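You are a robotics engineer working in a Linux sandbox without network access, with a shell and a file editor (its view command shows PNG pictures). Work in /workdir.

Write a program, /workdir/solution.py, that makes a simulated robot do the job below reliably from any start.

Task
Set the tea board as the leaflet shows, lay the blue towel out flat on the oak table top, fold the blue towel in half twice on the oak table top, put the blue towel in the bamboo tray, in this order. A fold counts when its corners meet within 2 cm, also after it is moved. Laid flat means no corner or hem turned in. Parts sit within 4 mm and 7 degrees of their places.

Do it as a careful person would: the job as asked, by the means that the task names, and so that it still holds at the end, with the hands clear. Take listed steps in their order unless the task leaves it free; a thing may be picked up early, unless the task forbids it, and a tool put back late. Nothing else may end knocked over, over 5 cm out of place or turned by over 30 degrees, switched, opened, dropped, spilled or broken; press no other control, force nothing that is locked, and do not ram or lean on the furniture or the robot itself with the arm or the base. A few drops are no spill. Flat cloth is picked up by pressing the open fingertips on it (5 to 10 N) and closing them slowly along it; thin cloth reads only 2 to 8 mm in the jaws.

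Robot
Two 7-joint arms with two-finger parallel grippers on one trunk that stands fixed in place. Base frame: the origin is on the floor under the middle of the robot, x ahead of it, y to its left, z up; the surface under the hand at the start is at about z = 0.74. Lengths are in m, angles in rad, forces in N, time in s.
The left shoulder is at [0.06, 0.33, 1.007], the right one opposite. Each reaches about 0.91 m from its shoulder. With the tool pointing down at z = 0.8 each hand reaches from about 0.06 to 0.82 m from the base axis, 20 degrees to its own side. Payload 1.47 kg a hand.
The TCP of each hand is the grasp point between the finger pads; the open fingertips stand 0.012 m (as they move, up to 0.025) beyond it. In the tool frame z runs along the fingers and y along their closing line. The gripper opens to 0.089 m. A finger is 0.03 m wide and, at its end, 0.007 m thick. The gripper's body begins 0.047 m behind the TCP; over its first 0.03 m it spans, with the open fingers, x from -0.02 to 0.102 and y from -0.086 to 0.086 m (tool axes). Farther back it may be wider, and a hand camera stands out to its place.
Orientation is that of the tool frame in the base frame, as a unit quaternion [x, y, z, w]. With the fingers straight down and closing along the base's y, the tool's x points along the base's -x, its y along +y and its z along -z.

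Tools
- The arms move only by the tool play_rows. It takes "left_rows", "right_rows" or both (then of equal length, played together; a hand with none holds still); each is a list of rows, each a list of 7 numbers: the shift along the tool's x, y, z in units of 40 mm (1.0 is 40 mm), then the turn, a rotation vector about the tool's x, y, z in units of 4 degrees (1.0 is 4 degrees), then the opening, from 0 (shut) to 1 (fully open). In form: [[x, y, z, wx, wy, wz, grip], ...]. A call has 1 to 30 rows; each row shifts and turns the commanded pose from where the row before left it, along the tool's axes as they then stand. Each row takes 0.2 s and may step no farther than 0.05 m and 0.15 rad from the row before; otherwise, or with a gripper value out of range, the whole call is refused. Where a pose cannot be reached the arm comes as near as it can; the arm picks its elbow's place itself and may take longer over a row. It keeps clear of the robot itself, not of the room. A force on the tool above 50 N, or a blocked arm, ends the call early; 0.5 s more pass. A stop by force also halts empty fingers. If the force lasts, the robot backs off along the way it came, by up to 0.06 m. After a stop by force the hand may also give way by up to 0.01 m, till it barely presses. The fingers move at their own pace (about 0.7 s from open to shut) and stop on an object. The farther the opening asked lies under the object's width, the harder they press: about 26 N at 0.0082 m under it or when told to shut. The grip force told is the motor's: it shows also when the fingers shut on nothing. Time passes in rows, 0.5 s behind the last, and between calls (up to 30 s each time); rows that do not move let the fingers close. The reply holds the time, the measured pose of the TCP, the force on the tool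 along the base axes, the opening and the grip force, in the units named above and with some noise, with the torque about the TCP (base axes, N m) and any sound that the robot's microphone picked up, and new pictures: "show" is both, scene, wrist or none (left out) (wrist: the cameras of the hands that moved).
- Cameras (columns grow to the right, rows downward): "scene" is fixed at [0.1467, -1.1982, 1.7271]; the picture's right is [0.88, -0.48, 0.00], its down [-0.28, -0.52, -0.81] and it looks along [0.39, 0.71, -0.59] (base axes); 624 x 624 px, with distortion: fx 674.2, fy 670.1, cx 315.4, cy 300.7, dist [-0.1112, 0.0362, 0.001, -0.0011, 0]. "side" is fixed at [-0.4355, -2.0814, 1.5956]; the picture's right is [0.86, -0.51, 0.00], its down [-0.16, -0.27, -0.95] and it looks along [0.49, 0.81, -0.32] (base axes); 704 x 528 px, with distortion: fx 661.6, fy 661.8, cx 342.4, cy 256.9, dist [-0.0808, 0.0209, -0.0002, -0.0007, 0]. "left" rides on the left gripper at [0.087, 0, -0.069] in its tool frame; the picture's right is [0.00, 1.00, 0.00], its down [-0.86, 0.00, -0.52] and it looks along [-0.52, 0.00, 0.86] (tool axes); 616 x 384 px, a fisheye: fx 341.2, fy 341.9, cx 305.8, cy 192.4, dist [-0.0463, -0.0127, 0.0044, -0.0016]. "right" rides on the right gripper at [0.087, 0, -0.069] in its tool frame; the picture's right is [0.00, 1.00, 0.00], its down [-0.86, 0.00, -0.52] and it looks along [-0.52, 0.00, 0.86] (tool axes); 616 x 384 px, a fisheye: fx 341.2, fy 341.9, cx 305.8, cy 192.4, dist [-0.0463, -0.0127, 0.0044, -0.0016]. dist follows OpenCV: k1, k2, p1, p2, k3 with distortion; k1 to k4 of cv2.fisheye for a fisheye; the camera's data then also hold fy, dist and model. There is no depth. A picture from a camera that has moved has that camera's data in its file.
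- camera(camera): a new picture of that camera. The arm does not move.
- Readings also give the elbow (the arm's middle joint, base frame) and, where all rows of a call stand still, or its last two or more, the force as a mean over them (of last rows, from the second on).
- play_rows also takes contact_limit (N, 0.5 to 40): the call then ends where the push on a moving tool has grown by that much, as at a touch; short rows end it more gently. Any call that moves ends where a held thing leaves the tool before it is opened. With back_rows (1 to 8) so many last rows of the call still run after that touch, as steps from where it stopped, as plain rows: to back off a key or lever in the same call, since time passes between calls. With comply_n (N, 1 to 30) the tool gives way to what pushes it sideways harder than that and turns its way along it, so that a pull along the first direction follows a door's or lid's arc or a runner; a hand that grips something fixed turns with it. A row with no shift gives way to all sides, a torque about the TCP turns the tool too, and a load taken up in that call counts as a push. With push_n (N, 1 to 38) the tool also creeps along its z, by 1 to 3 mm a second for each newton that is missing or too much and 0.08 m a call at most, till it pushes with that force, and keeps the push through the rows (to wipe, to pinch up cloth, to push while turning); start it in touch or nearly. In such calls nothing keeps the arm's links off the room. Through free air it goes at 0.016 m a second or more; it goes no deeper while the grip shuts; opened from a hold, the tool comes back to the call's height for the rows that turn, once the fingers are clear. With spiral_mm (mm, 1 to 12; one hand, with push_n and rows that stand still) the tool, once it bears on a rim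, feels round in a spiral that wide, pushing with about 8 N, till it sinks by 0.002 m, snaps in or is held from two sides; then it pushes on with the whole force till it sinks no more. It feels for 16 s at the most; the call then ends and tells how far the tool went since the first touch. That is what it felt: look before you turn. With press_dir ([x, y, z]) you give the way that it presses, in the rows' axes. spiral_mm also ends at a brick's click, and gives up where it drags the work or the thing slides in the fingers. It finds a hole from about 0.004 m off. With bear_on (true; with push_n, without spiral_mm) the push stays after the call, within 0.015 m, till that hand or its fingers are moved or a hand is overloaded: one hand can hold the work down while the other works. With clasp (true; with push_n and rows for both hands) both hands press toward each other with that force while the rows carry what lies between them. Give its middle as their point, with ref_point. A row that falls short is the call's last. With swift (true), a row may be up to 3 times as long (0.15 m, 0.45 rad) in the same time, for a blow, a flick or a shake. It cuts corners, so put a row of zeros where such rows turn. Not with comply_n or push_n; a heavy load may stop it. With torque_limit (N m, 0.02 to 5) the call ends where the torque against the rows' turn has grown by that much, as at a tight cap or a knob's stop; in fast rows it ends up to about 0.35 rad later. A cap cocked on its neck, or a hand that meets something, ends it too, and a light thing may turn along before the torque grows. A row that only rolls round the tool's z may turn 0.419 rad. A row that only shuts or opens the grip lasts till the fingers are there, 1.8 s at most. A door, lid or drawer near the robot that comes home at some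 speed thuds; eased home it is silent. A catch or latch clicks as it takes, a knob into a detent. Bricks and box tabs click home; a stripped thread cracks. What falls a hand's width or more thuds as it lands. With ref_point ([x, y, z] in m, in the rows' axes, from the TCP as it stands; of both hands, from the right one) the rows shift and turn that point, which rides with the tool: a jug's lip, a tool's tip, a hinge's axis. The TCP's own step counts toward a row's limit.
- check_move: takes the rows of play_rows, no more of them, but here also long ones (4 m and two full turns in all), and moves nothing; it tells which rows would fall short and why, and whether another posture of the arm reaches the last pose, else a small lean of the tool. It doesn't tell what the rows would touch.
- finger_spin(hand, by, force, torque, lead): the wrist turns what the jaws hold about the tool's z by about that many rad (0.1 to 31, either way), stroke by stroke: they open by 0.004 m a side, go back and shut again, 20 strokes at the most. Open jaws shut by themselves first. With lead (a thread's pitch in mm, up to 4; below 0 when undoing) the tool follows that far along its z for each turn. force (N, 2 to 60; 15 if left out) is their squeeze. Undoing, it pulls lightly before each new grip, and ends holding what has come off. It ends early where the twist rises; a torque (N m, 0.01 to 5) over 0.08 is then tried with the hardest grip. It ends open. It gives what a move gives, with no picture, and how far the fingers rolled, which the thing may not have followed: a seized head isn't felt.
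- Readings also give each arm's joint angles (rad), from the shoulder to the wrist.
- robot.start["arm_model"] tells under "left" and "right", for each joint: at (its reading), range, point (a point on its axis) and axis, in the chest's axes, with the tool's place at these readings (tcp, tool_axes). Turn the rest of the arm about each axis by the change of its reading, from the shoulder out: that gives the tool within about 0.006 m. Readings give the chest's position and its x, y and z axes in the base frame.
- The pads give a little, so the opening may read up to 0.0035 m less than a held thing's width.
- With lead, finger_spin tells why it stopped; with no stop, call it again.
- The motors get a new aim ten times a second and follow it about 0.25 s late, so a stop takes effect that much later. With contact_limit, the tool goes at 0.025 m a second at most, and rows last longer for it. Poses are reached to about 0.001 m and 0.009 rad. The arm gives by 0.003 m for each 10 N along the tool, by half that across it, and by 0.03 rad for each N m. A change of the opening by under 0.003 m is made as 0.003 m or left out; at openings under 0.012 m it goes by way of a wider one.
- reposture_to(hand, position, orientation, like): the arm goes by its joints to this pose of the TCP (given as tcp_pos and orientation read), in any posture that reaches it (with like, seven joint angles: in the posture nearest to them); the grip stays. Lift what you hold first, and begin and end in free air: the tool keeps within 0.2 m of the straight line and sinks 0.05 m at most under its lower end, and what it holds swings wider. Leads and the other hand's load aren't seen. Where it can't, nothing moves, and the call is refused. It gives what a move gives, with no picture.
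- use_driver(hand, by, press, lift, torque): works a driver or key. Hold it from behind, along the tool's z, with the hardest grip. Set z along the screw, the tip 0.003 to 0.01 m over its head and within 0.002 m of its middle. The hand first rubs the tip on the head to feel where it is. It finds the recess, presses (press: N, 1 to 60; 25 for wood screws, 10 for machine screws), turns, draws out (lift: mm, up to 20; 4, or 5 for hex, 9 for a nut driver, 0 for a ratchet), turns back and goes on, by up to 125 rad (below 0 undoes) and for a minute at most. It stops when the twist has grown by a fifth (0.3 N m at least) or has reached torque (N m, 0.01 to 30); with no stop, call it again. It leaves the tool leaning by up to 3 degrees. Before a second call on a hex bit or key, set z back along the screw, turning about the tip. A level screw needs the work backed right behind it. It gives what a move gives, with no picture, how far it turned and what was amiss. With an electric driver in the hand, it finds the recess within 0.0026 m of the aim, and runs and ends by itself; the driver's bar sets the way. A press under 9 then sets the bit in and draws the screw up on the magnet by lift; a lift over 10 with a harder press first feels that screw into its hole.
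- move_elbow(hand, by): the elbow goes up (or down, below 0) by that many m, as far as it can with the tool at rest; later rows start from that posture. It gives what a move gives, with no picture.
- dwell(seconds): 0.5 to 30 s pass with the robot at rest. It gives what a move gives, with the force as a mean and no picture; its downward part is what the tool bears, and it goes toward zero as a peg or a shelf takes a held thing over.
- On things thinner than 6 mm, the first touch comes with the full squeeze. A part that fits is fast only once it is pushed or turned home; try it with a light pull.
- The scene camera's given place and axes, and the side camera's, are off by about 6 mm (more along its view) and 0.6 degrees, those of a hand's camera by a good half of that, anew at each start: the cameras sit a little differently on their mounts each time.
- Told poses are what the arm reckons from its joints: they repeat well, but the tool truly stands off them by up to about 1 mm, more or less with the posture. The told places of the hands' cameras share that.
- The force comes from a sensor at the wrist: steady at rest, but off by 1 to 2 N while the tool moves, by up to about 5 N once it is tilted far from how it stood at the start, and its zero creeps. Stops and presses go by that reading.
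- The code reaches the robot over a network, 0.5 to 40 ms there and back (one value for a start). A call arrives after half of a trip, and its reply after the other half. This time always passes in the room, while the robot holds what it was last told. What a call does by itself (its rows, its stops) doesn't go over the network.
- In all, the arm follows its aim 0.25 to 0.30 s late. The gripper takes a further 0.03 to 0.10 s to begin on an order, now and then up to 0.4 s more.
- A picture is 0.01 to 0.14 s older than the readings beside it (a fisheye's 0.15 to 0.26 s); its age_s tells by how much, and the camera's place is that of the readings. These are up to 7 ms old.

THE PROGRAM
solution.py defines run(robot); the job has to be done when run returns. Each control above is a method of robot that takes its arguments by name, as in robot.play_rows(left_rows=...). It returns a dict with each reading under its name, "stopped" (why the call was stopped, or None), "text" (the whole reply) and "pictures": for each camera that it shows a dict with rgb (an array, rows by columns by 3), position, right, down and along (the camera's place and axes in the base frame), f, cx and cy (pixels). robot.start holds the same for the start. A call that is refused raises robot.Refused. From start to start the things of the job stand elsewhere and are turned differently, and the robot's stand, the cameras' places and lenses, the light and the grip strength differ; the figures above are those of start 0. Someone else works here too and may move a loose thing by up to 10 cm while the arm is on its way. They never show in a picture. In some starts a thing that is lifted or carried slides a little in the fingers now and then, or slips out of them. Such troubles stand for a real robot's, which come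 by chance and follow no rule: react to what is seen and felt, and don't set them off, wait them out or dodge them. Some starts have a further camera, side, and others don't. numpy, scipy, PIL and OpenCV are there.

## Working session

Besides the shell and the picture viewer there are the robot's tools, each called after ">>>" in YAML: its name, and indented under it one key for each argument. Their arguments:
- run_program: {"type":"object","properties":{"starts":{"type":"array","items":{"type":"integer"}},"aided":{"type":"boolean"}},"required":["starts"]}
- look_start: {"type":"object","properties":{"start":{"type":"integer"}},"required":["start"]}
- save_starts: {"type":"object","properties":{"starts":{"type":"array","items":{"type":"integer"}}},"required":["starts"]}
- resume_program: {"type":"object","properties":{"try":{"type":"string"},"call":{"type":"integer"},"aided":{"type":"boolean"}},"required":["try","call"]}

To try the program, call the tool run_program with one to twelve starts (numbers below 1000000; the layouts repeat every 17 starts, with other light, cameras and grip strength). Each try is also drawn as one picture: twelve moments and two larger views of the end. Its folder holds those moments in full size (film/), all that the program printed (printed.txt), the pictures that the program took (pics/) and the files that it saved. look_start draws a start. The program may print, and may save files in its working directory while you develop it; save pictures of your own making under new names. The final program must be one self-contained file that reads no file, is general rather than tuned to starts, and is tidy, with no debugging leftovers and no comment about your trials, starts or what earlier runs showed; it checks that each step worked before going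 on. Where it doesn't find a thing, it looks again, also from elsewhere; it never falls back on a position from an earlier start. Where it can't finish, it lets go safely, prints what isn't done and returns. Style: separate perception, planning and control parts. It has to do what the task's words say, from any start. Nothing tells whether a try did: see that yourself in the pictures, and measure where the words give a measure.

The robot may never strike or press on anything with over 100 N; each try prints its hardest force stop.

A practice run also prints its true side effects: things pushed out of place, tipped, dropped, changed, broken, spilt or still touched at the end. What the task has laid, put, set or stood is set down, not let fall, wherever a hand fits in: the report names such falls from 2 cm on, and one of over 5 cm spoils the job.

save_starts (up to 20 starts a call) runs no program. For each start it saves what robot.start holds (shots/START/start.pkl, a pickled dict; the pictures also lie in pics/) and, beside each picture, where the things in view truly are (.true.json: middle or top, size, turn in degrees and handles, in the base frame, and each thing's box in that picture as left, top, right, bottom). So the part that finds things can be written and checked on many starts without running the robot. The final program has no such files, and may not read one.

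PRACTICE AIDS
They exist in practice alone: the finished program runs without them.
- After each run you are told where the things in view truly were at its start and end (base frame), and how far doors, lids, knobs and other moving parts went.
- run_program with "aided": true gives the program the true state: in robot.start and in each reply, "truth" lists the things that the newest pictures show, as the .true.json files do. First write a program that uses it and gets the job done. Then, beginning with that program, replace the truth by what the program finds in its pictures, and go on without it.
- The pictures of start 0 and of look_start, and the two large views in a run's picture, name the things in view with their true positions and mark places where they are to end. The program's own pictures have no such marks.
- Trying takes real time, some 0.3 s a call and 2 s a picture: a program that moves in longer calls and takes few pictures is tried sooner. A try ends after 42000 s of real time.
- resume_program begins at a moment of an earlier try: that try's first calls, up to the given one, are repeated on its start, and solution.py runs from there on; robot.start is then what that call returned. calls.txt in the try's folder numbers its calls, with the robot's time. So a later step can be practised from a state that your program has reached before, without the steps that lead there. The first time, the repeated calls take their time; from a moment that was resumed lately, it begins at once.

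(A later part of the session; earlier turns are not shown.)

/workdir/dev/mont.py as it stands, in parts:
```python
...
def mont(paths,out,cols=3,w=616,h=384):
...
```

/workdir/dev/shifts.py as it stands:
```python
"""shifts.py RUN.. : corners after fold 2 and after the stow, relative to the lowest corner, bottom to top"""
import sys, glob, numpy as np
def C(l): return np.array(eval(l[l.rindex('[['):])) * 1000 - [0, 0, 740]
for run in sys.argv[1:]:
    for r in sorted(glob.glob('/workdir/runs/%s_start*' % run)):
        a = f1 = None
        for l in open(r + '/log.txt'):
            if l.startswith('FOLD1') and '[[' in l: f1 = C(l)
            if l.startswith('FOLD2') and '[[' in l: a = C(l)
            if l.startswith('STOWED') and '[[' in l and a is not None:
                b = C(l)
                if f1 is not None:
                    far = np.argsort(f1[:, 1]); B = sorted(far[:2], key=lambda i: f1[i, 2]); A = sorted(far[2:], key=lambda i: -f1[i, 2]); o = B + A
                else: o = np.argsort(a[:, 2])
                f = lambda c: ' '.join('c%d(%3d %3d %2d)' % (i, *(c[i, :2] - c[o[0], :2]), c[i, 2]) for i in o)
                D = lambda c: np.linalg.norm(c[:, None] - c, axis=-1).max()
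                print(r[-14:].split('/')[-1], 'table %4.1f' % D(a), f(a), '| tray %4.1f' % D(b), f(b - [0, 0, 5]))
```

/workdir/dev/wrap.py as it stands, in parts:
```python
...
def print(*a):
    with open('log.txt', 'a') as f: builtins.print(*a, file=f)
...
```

View /tmp/a.png

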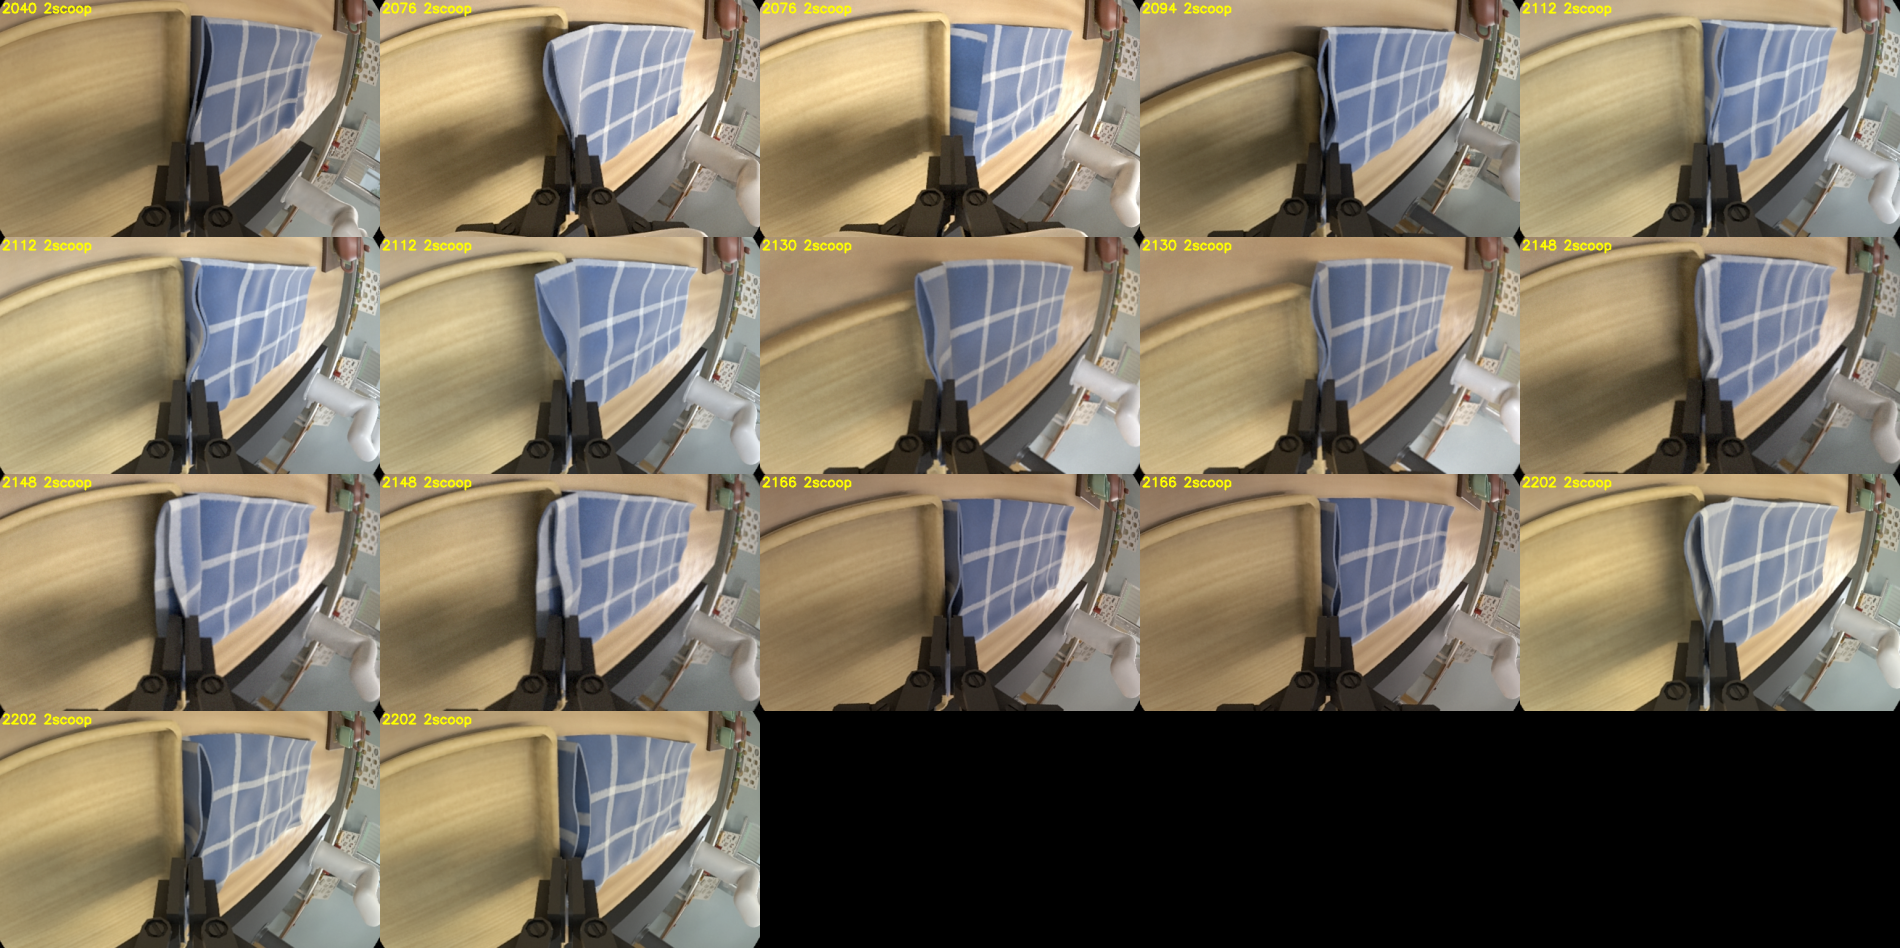

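```bash
cd /workdir; cat > dev/scoops.py <<'EOF'
import sys, glob, re, numpy as np
def C(l): return np.array(eval(l[l.rindex('[['):])) * 1000 - [0, 0, 740]
for run in sys.argv[1:]:
    for r in sorted(glob.glob('/workdir/runs/%s_start*' % run)):
        for l in open(r + '/log.txt'):
            if l.startswith('LOOK') and '[[' in l: a = C(l)
            if 'come_to_scoop' in l:
                foot = 1000 * float(re.search(r'foot=array\(\[[^,]*, *([-0-9.]*)', l)[1]); over = 1000 * float(re.search(r'over=(?:np.float64\()?([0-9.]*)', l)[1])
            if l.startswith('   SNAP 2scoop') and '[[' in l:
                b = C(l); o = np.argsort(-a[:, 1])[:2]; o = o[np.argsort(a[o, 2])]
                print(r[-13:], 'over %4.1f' % over, 'op %.1f' % (1000 * float(l.split()[3])), ' | '.join('y %3d z %2d -> dy %3d z %2d' % (a[i, 1] - foot, a[i, 2], b[i, 1] - a[i, 1], b[i, 2]) for i in o))
EOF
python3 dev/scoops.py 038 039 045; python3 - <<'EOF'
import cv2, numpy as np, sys
sys.path.insert(0, '/workdir/dev'); from mont import mont
ims = []
for s in (2076, 2112, 2148, 2166, 2202, 2130):
    r = '/workdir/runs/045_start%d' % s
    for l in open(r + '/log.txt'):
        w = l.split()
        if l.startswith('   SNAP 2scoop'):
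            im = cv2.imread(r + '/' + w[2])[120:330, 220:400]; im = cv2.resize((255 * (im / 255.) ** .6).astype(np.uint8), None, fx=2, fy=2, interpolation=cv2.INTER_CUBIC); cv2.putText(im, '%d %s' % (s, w[3]), (3, 20), 0, .7, (0, 255, 255), 2); ims.append(im)
mont(ims, '/tmp/a.png', 5, 360, 420)
EOF
```

```text
038_start1615 over 23.8 op 2.8 y  22 z 18 -> dy -13 z 39 | y  26 z 19 -> dy -16 z 43
038_start1633 over 22.9 op 2.8 y  21 z 15 -> dy   0 z 30 | y  23 z 27 -> dy  -6 z 38
038_start1651 over 16.6 op 2.0 y   4 z 27 -> dy   0 z 28 | y  16 z 34 -> dy  -4 z 37
038_start1669 over 24.2 op 2.4 y  14 z 13 -> dy   0 z 24 | y  19 z 26 -> dy  -9 z 37
038_start1688 over 22.4 op 2.4 y  24 z 18 -> dy -13 z 40 | y  23 z 20 -> dy -15 z 42
038_start1744 over 16.9 op 0.0 y  23 z  8 -> dy   0 z  8 | y  21 z 11 -> dy   0 z 11
038_start1744 over 17.5 op 0.0 y  23 z  8 -> dy   0 z  8 | y  21 z 11 -> dy   0 z 11
038_start1744 over 17.2 op 0.0 y  22 z  8 -> dy   0 z  8 | y  21 z 11 -> dy   0 z 11
038_start1781 over 22.2 op 1.9 y  25 z  9 -> dy   2 z 21 | y  27 z 21 -> dy  -9 z 34
038_start1781 over 28.5 op 2.7 y  30 z 18 -> dy -18 z 34 | y  23 z 23 -> dy -11 z 32
038_start1799 over 21.8 op 2.4 y  18 z 27 -> dy  -6 z 33 | y  21 z 31 -> dy  -6 z 38
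039_start1836 over 23.3 op 2.8 y  16 z 33 -> dy  -9 z 35 | y  20 z 40 -> dy -12 z 36
039_start1836 over 23.5 op 2.8 y  23 z 19 -> dy  -6 z 30 | y  20 z 22 -> dy  -8 z 32
039_start1855 over 22.2 op 2.5 y  20 z 27 -> dy -13 z 39 | y  20 z 34 -> dy -14 z 41
039_start1893 over 20.5 op 1.9 y  17 z 36 -> dy -18 z 34 | y  15 z 36 -> dy -20 z 35
039_start1893 over 24.0 op 2.8 y  -4 z 20 -> dy  -1 z 20 | y  19 z 34 -> dy   1 z 34
039_start1912 over 22.0 op 2.0 y  21 z 31 -> dy -20 z 38 | y  12 z 31 -> dy -19 z 31
039_start1931 over 19.3 op 2.8 y  15 z 28 -> dy  -6 z 32 | y  16 z 29 -> dy  -6 z 34
039_start1950 over 22.8 op 2.7 y  15 z 26 -> dy  -4 z 34 | y  18 z 34 -> dy  -4 z 40
039_start1950 over 20.0 op 2.4 y  10 z 40 -> dy   2 z 39 | y  11 z 41 -> dy  -1 z 38
039_start1969 over 19.2 op 1.5 y  17 z 27 -> dy  -9 z 32 | y  17 z 29 -> dy  -6 z 36
039_start1969 over 18.5 op 2.4 y  16 z 29 -> dy -11 z 37 | y  16 z 30 -> dy -10 z 42
039_start1988 over 20.3 op 2.6 y  23 z 18 -> dy -11 z 39 | y  17 z 27 -> dy -15 z 37
039_start2009 over 18.7 op 2.7 y  11 z 21 -> dy   0 z 22 | y  17 z 30 -> dy  -5 z 39
039_start2028 over 17.9 op 3.6 y  12 z 22 -> dy  -3 z 37 | y  18 z 26 -> dy   1 z 36
045_start2040 over 19.7 op 2.4 y   9 z 32 -> dy   0 z 31 | y  15 z 35 -> dy   1 z 37
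045_start2076 over 24.4 op 2.7 y   2 z 48 -> dy  -5 z 47 | y   9 z 50 -> dy  -4 z 50
045_start2076 over 24.7 op 0.0 y  19 z 35 -> dy -33 z 34 | y  18 z 36 -> dy -51 z 12
045_start2094 over 21.7 op 2.9 y  20 z 21 -> dy  -1 z 30 | y  20 z 30 -> dy  -2 z 35
045_start2112 over 20.3 op 2.0 y  21 z 21 -> dy  -9 z 36 | y  14 z 29 -> dy -12 z 40
045_start2112 over 21.9 op 2.9 y  24 z 17 -> dy  -9 z 36 | y  18 z 28 -> dy  -9 z 38
045_start2112 over 25.0 op 2.9 y  18 z 19 -> dy   1 z 30 | y  24 z 25 -> dy   0 z 36
045_start2130 over 21.4 op 2.8 y  19 z 27 -> dy  -4 z 38 | y  22 z 29 -> dy  -4 z 40
045_start2130 over 21.9 op 2.8 y   2 z 23 -> dy   1 z 23 | y  15 z 46 -> dy  -6 z 45
045_start2148 over 17.5 op 2.1 y  18 z 18 -> dy  -9 z 32 | y  18 z 25 -> dy -13 z 39
045_start2148 over 17.6 op 2.1 y  21 z 13 -> dy  -4 z 25 | y  24 z 21 -> dy -12 z 40
045_start2148 over 18.8 op 2.1 y  20 z 12 -> dy   0 z 22 | y  25 z 20 -> dy  -7 z 36
045_start2166 over 21.1 op 2.0 y  21 z 28 -> dy  -9 z 37 | y  17 z 33 -> dy -10 z 40
045_start2166 over 20.0 op 0.0 y  22 z 31 -> dy -20 z 32 | y  20 z 32 -> dy -21 z 32
045_start2202 over 21.9 op 2.9 y  18 z 20 -> dy  -4 z 30 | y  22 z 24 -> dy  -6 z 37
045_start2202 over 22.5 op 2.2 y  12 z 30 -> dy  -3 z 35 | y  20 z 34 -> dy  -5 z 39
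045_start2202 over 21.0 op 1.1 y  17 z 33 -> dy -17 z 42 | y  21 z 38 -> dy -21 z 44
```

View /tmp/a.png

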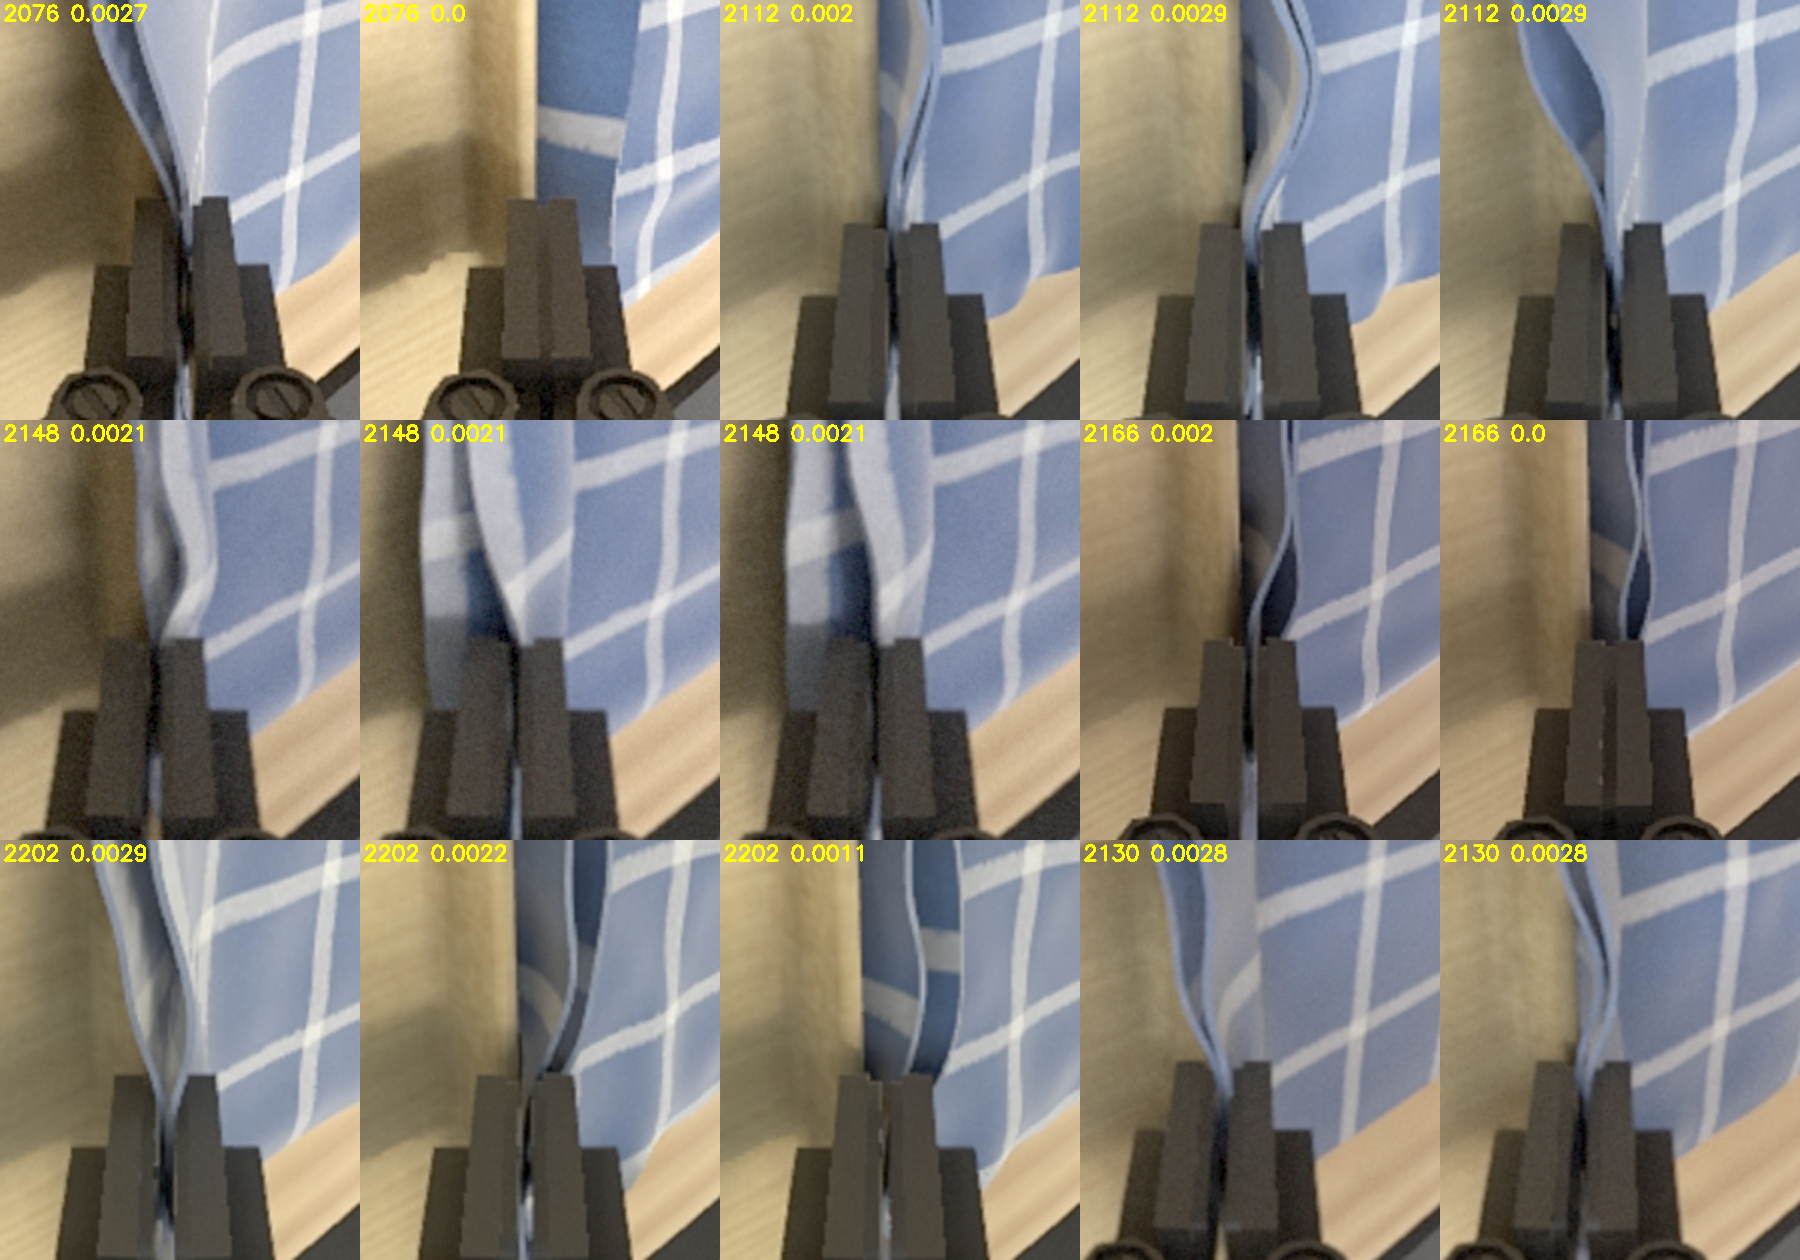

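```bash
cd /workdir; python3 dev/f1.py 045; python3 dev/shifts.py 045; grep -h "^PROBE" runs/045_*/log.txt | sed 's/ open.*//'; R=0.07 S=400 COLS=4 python3 dev/corners.py 2corner,2tail,2side,2top 045; python3 -c "
import cv2; im=cv2.imread('/tmp/a.png'); print(im.shape); cv2.imwrite('/tmp/b.png', im[1600:]); cv2.imwrite('/tmp/a.png', im[:1600])"
```

```text
045_start2040 True   15.3 op [2.4 2.4] flatz [10  1  1 11] pinchz [ 8  1  1 12]  | far bot c0 z 1 top c1 z 1 d( -8  13) hang dz   5 | rim bot c3 z32 top c2 z35 d( -3   6) hang dz  -5
045_start2076 False  14.0 op [2.4 2.4] flatz [1 1 1 1] pinchz [1 1 1 1]  | far bot c0 z 2 top c1 z 3 d(  0   4) hang dz   5 | rim bot c3 z48 top c2 z50 d(-12   7) hang dz   1
045_start2076 True    7.7 op [2.4 2.4] flatz [1 2 1 1] pinchz [1 2 1 1]  | far bot c3 z 5 top c0 z 6 d( -3   7) hang dz  -2 | rim bot c2 z35 top c1 z36 d(  2  -1) hang dz   2
045_start2094 True    9.2 op [2.3 2.3] flatz [11  2  1  1] pinchz [10  2  1  1]  | far bot c1 z 2 top c2 z 1 d( -8  -3) hang dz   3 | rim bot c0 z21 top c3 z30 d( -2   0) hang dz   2
045_start2112 True   11.7 op [2.4 2.4] flatz [16  1  1  1] pinchz [12  1  1  1]  | far bot c1 z 2 top c2 z 4 d( -5  -1) hang dz   0 | rim bot c0 z21 top c3 z29 d( -5  -7) hang dz  -1
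045_start2112 True    9.0 op [2.4 2.4] flatz [9 8 1 1] pinchz [9 8 1 1]  | far bot c0 z 1 top c3 z 1 d( -7   3) hang dz   1 | rim bot c1 z19 top c2 z25 d( -3   6) hang dz   4
045_start2130 True    7.3 op [2.5 2.8] flatz [1 1 1 1] pinchz [1 1 1 1]  | far bot c0 z 1 top c1 z 1 d( -2   7) hang dz   7 | rim bot c3 z27 top c2 z29 d(  4   3) hang dz   5
045_start2130 True   29.4 op [2.5 2.5] flatz [ 4 17  4 16] pinchz [ 4 15  1 15]  | far bot c0 z 1 top c3 z16 d(  0   4) hang dz   5 | rim bot c1 z23 top c2 z46 d(-13  13) hang dz   4
045_start2148 True    8.6 op [2.3 2.3] flatz [11  1  3  1] pinchz [9 1 1 1]  | far bot c1 z 2 top c2 z 2 d( -7  -5) hang dz  -2 | rim bot c0 z18 top c3 z25 d(  0   0) hang dz   0
045_start2166 True    7.8 op [2.3 2.3] flatz [1 2 1 1] pinchz [4 1 1 1]  | far bot c3 z 1 top c0 z 7 d( -5   0) hang dz   2 | rim bot c2 z28 top c1 z33 d(  4  -4) hang dz   7
045_start2166 False   3.7 op [2.3 2.3] flatz [1 1 1 1] pinchz [1 1 1 1]  | far bot c3 z 1 top c0 z 3 d( -3  -1) hang dz  -4 | rim bot c2 z36 top c1 z36 d(  2  -2) hang dz   2
045_start2202 True   11.5 op [2.5 2.5] flatz [6 1 1 2] pinchz [6 1 1 1]  | far bot c1 z 6 top c2 z 4 d( -8  -8) hang dz   4 | rim bot c0 z20 top c3 z24 d( -7   4) hang dz  -3
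045_start2202 True   16.0 op [2.5 2.5] flatz [8 1 1 4] pinchz [6 1 1 4]  | far bot c3 z 1 top c0 z17 d(  0   1) hang dz   3 | rim bot c2 z34 top c1 z30 d( -2  -8) hang dz  -3
045_start2040 table 22.2 c0(  0   0  1) c1( -8   5  1) c2( -1  -4 20) c3( -2  10 18) | tray 35.9 c0(  0   0  1) c1( -4   3  1) c2(  5  16 16) c3(  2  33 15)
045_start2076 table 31.3 c0(  0   0  1) c1( -3   4  1) c2(  6 -23 14) c3(  5  -8 14) | tray 16.3 c0(  0   0  2) c1( -1   2  2) c2(  3 -11 11) c3(  1   1 12)
045_start2094 table 19.3 c2(  0   0  1) c1(  9   3  1) c3(  6  -7 15) c0(  7  -6 18) | tray 14.5 c2(  0   0  2) c1(  6   4  1) c3(  3  -1 14) c0(  3   2 15)
045_start2112 table 12.2 c1(  0   0  1) c2( -5  -2  3) c3( -2  -4  3) c0(  0  -7 11) | tray  9.1 c1(  0   0  1) c2( -4  -2  3) c3( -2  -3  4) c0( -3  -3  9)
045_start2130 table 23.5 c0(  0   0  1) c1( -2   6  2) c2(  1 -14 14) c3( -4  -5 14) | tray 13.2 c0(  0   0  1) c1( -1   3  2) c2(  1  -4 13) c3( -1   5 13)
045_start2202 table 20.6 c2(  0   0  1) c1(  7   5  2) c3(  2  -6 11) c0( 10   0 19) | tray 17.2 c2(  0   0  3) c1(  5   5  2) c3(  1  -3 10) c0(  6   6 18)
PROBE [0.4283, -0.1214] 0.827 -0.60/5.6/[0, 0] 1.60/5.5/[2, -1] 3.70/5.1/[-4, 6] 3.50/5.1/[1, -9] D 17.7
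PROBE [0.2762, -0.0798] 0.792 -0.50/7.2/[0, 0] 0.70/6.0/[1, 2] 3.50/3.7/[3, 3] 3.50/4.5/[-4, -5] D 26.8
PROBE [0.291, 0.0849] 0.765 -0.90/5.1/[0, 0] 2.40/4.7/[2, 6] 3.80/4.5/[-1, -2] 3.10/4.2/[-2, -4] D 16.8
PROBE [0.3281, -0.0099] 0.773 -0.80/5.1/[3, 1] 2.90/4.5/[5, 2] 3.80/4.6/[-7, 3] 2.90/5.2/[2, -1] D 11.3
PROBE [0.3283, -0.0195] 0.79 -0.70/5.5/[-3, -1] 1.80/5.0/[6, 4] 3.70/4.6/[-1, 3] 3.50/5.0/[1, -9] D 15.8
PROBE [0.2919, 0.0292] 0.769 -0.40/5.6/[4, 0] 2.40/4.4/[-3, 3] 3.80/5.6/[2, -1] 3.70/4.5/[1, -7] D 20.9
PROBE [0.2902, 0.0388] 0.76 -0.50/5.5/[-3, -3] 1.70/4.3/[4, 5] 4.40/5.1/[0, 0] 3.80/5.6/[-1, -2] D 32.4
PROBE [0.3185, 0.0398] 0.75 -0.70/5.5/[0, 0] 2.70/4.7/[1, 2] 4.20/4.7/[1, 2] 3.40/4.7/[1, 2] D 17.5
(3200, 1600, 3)
```

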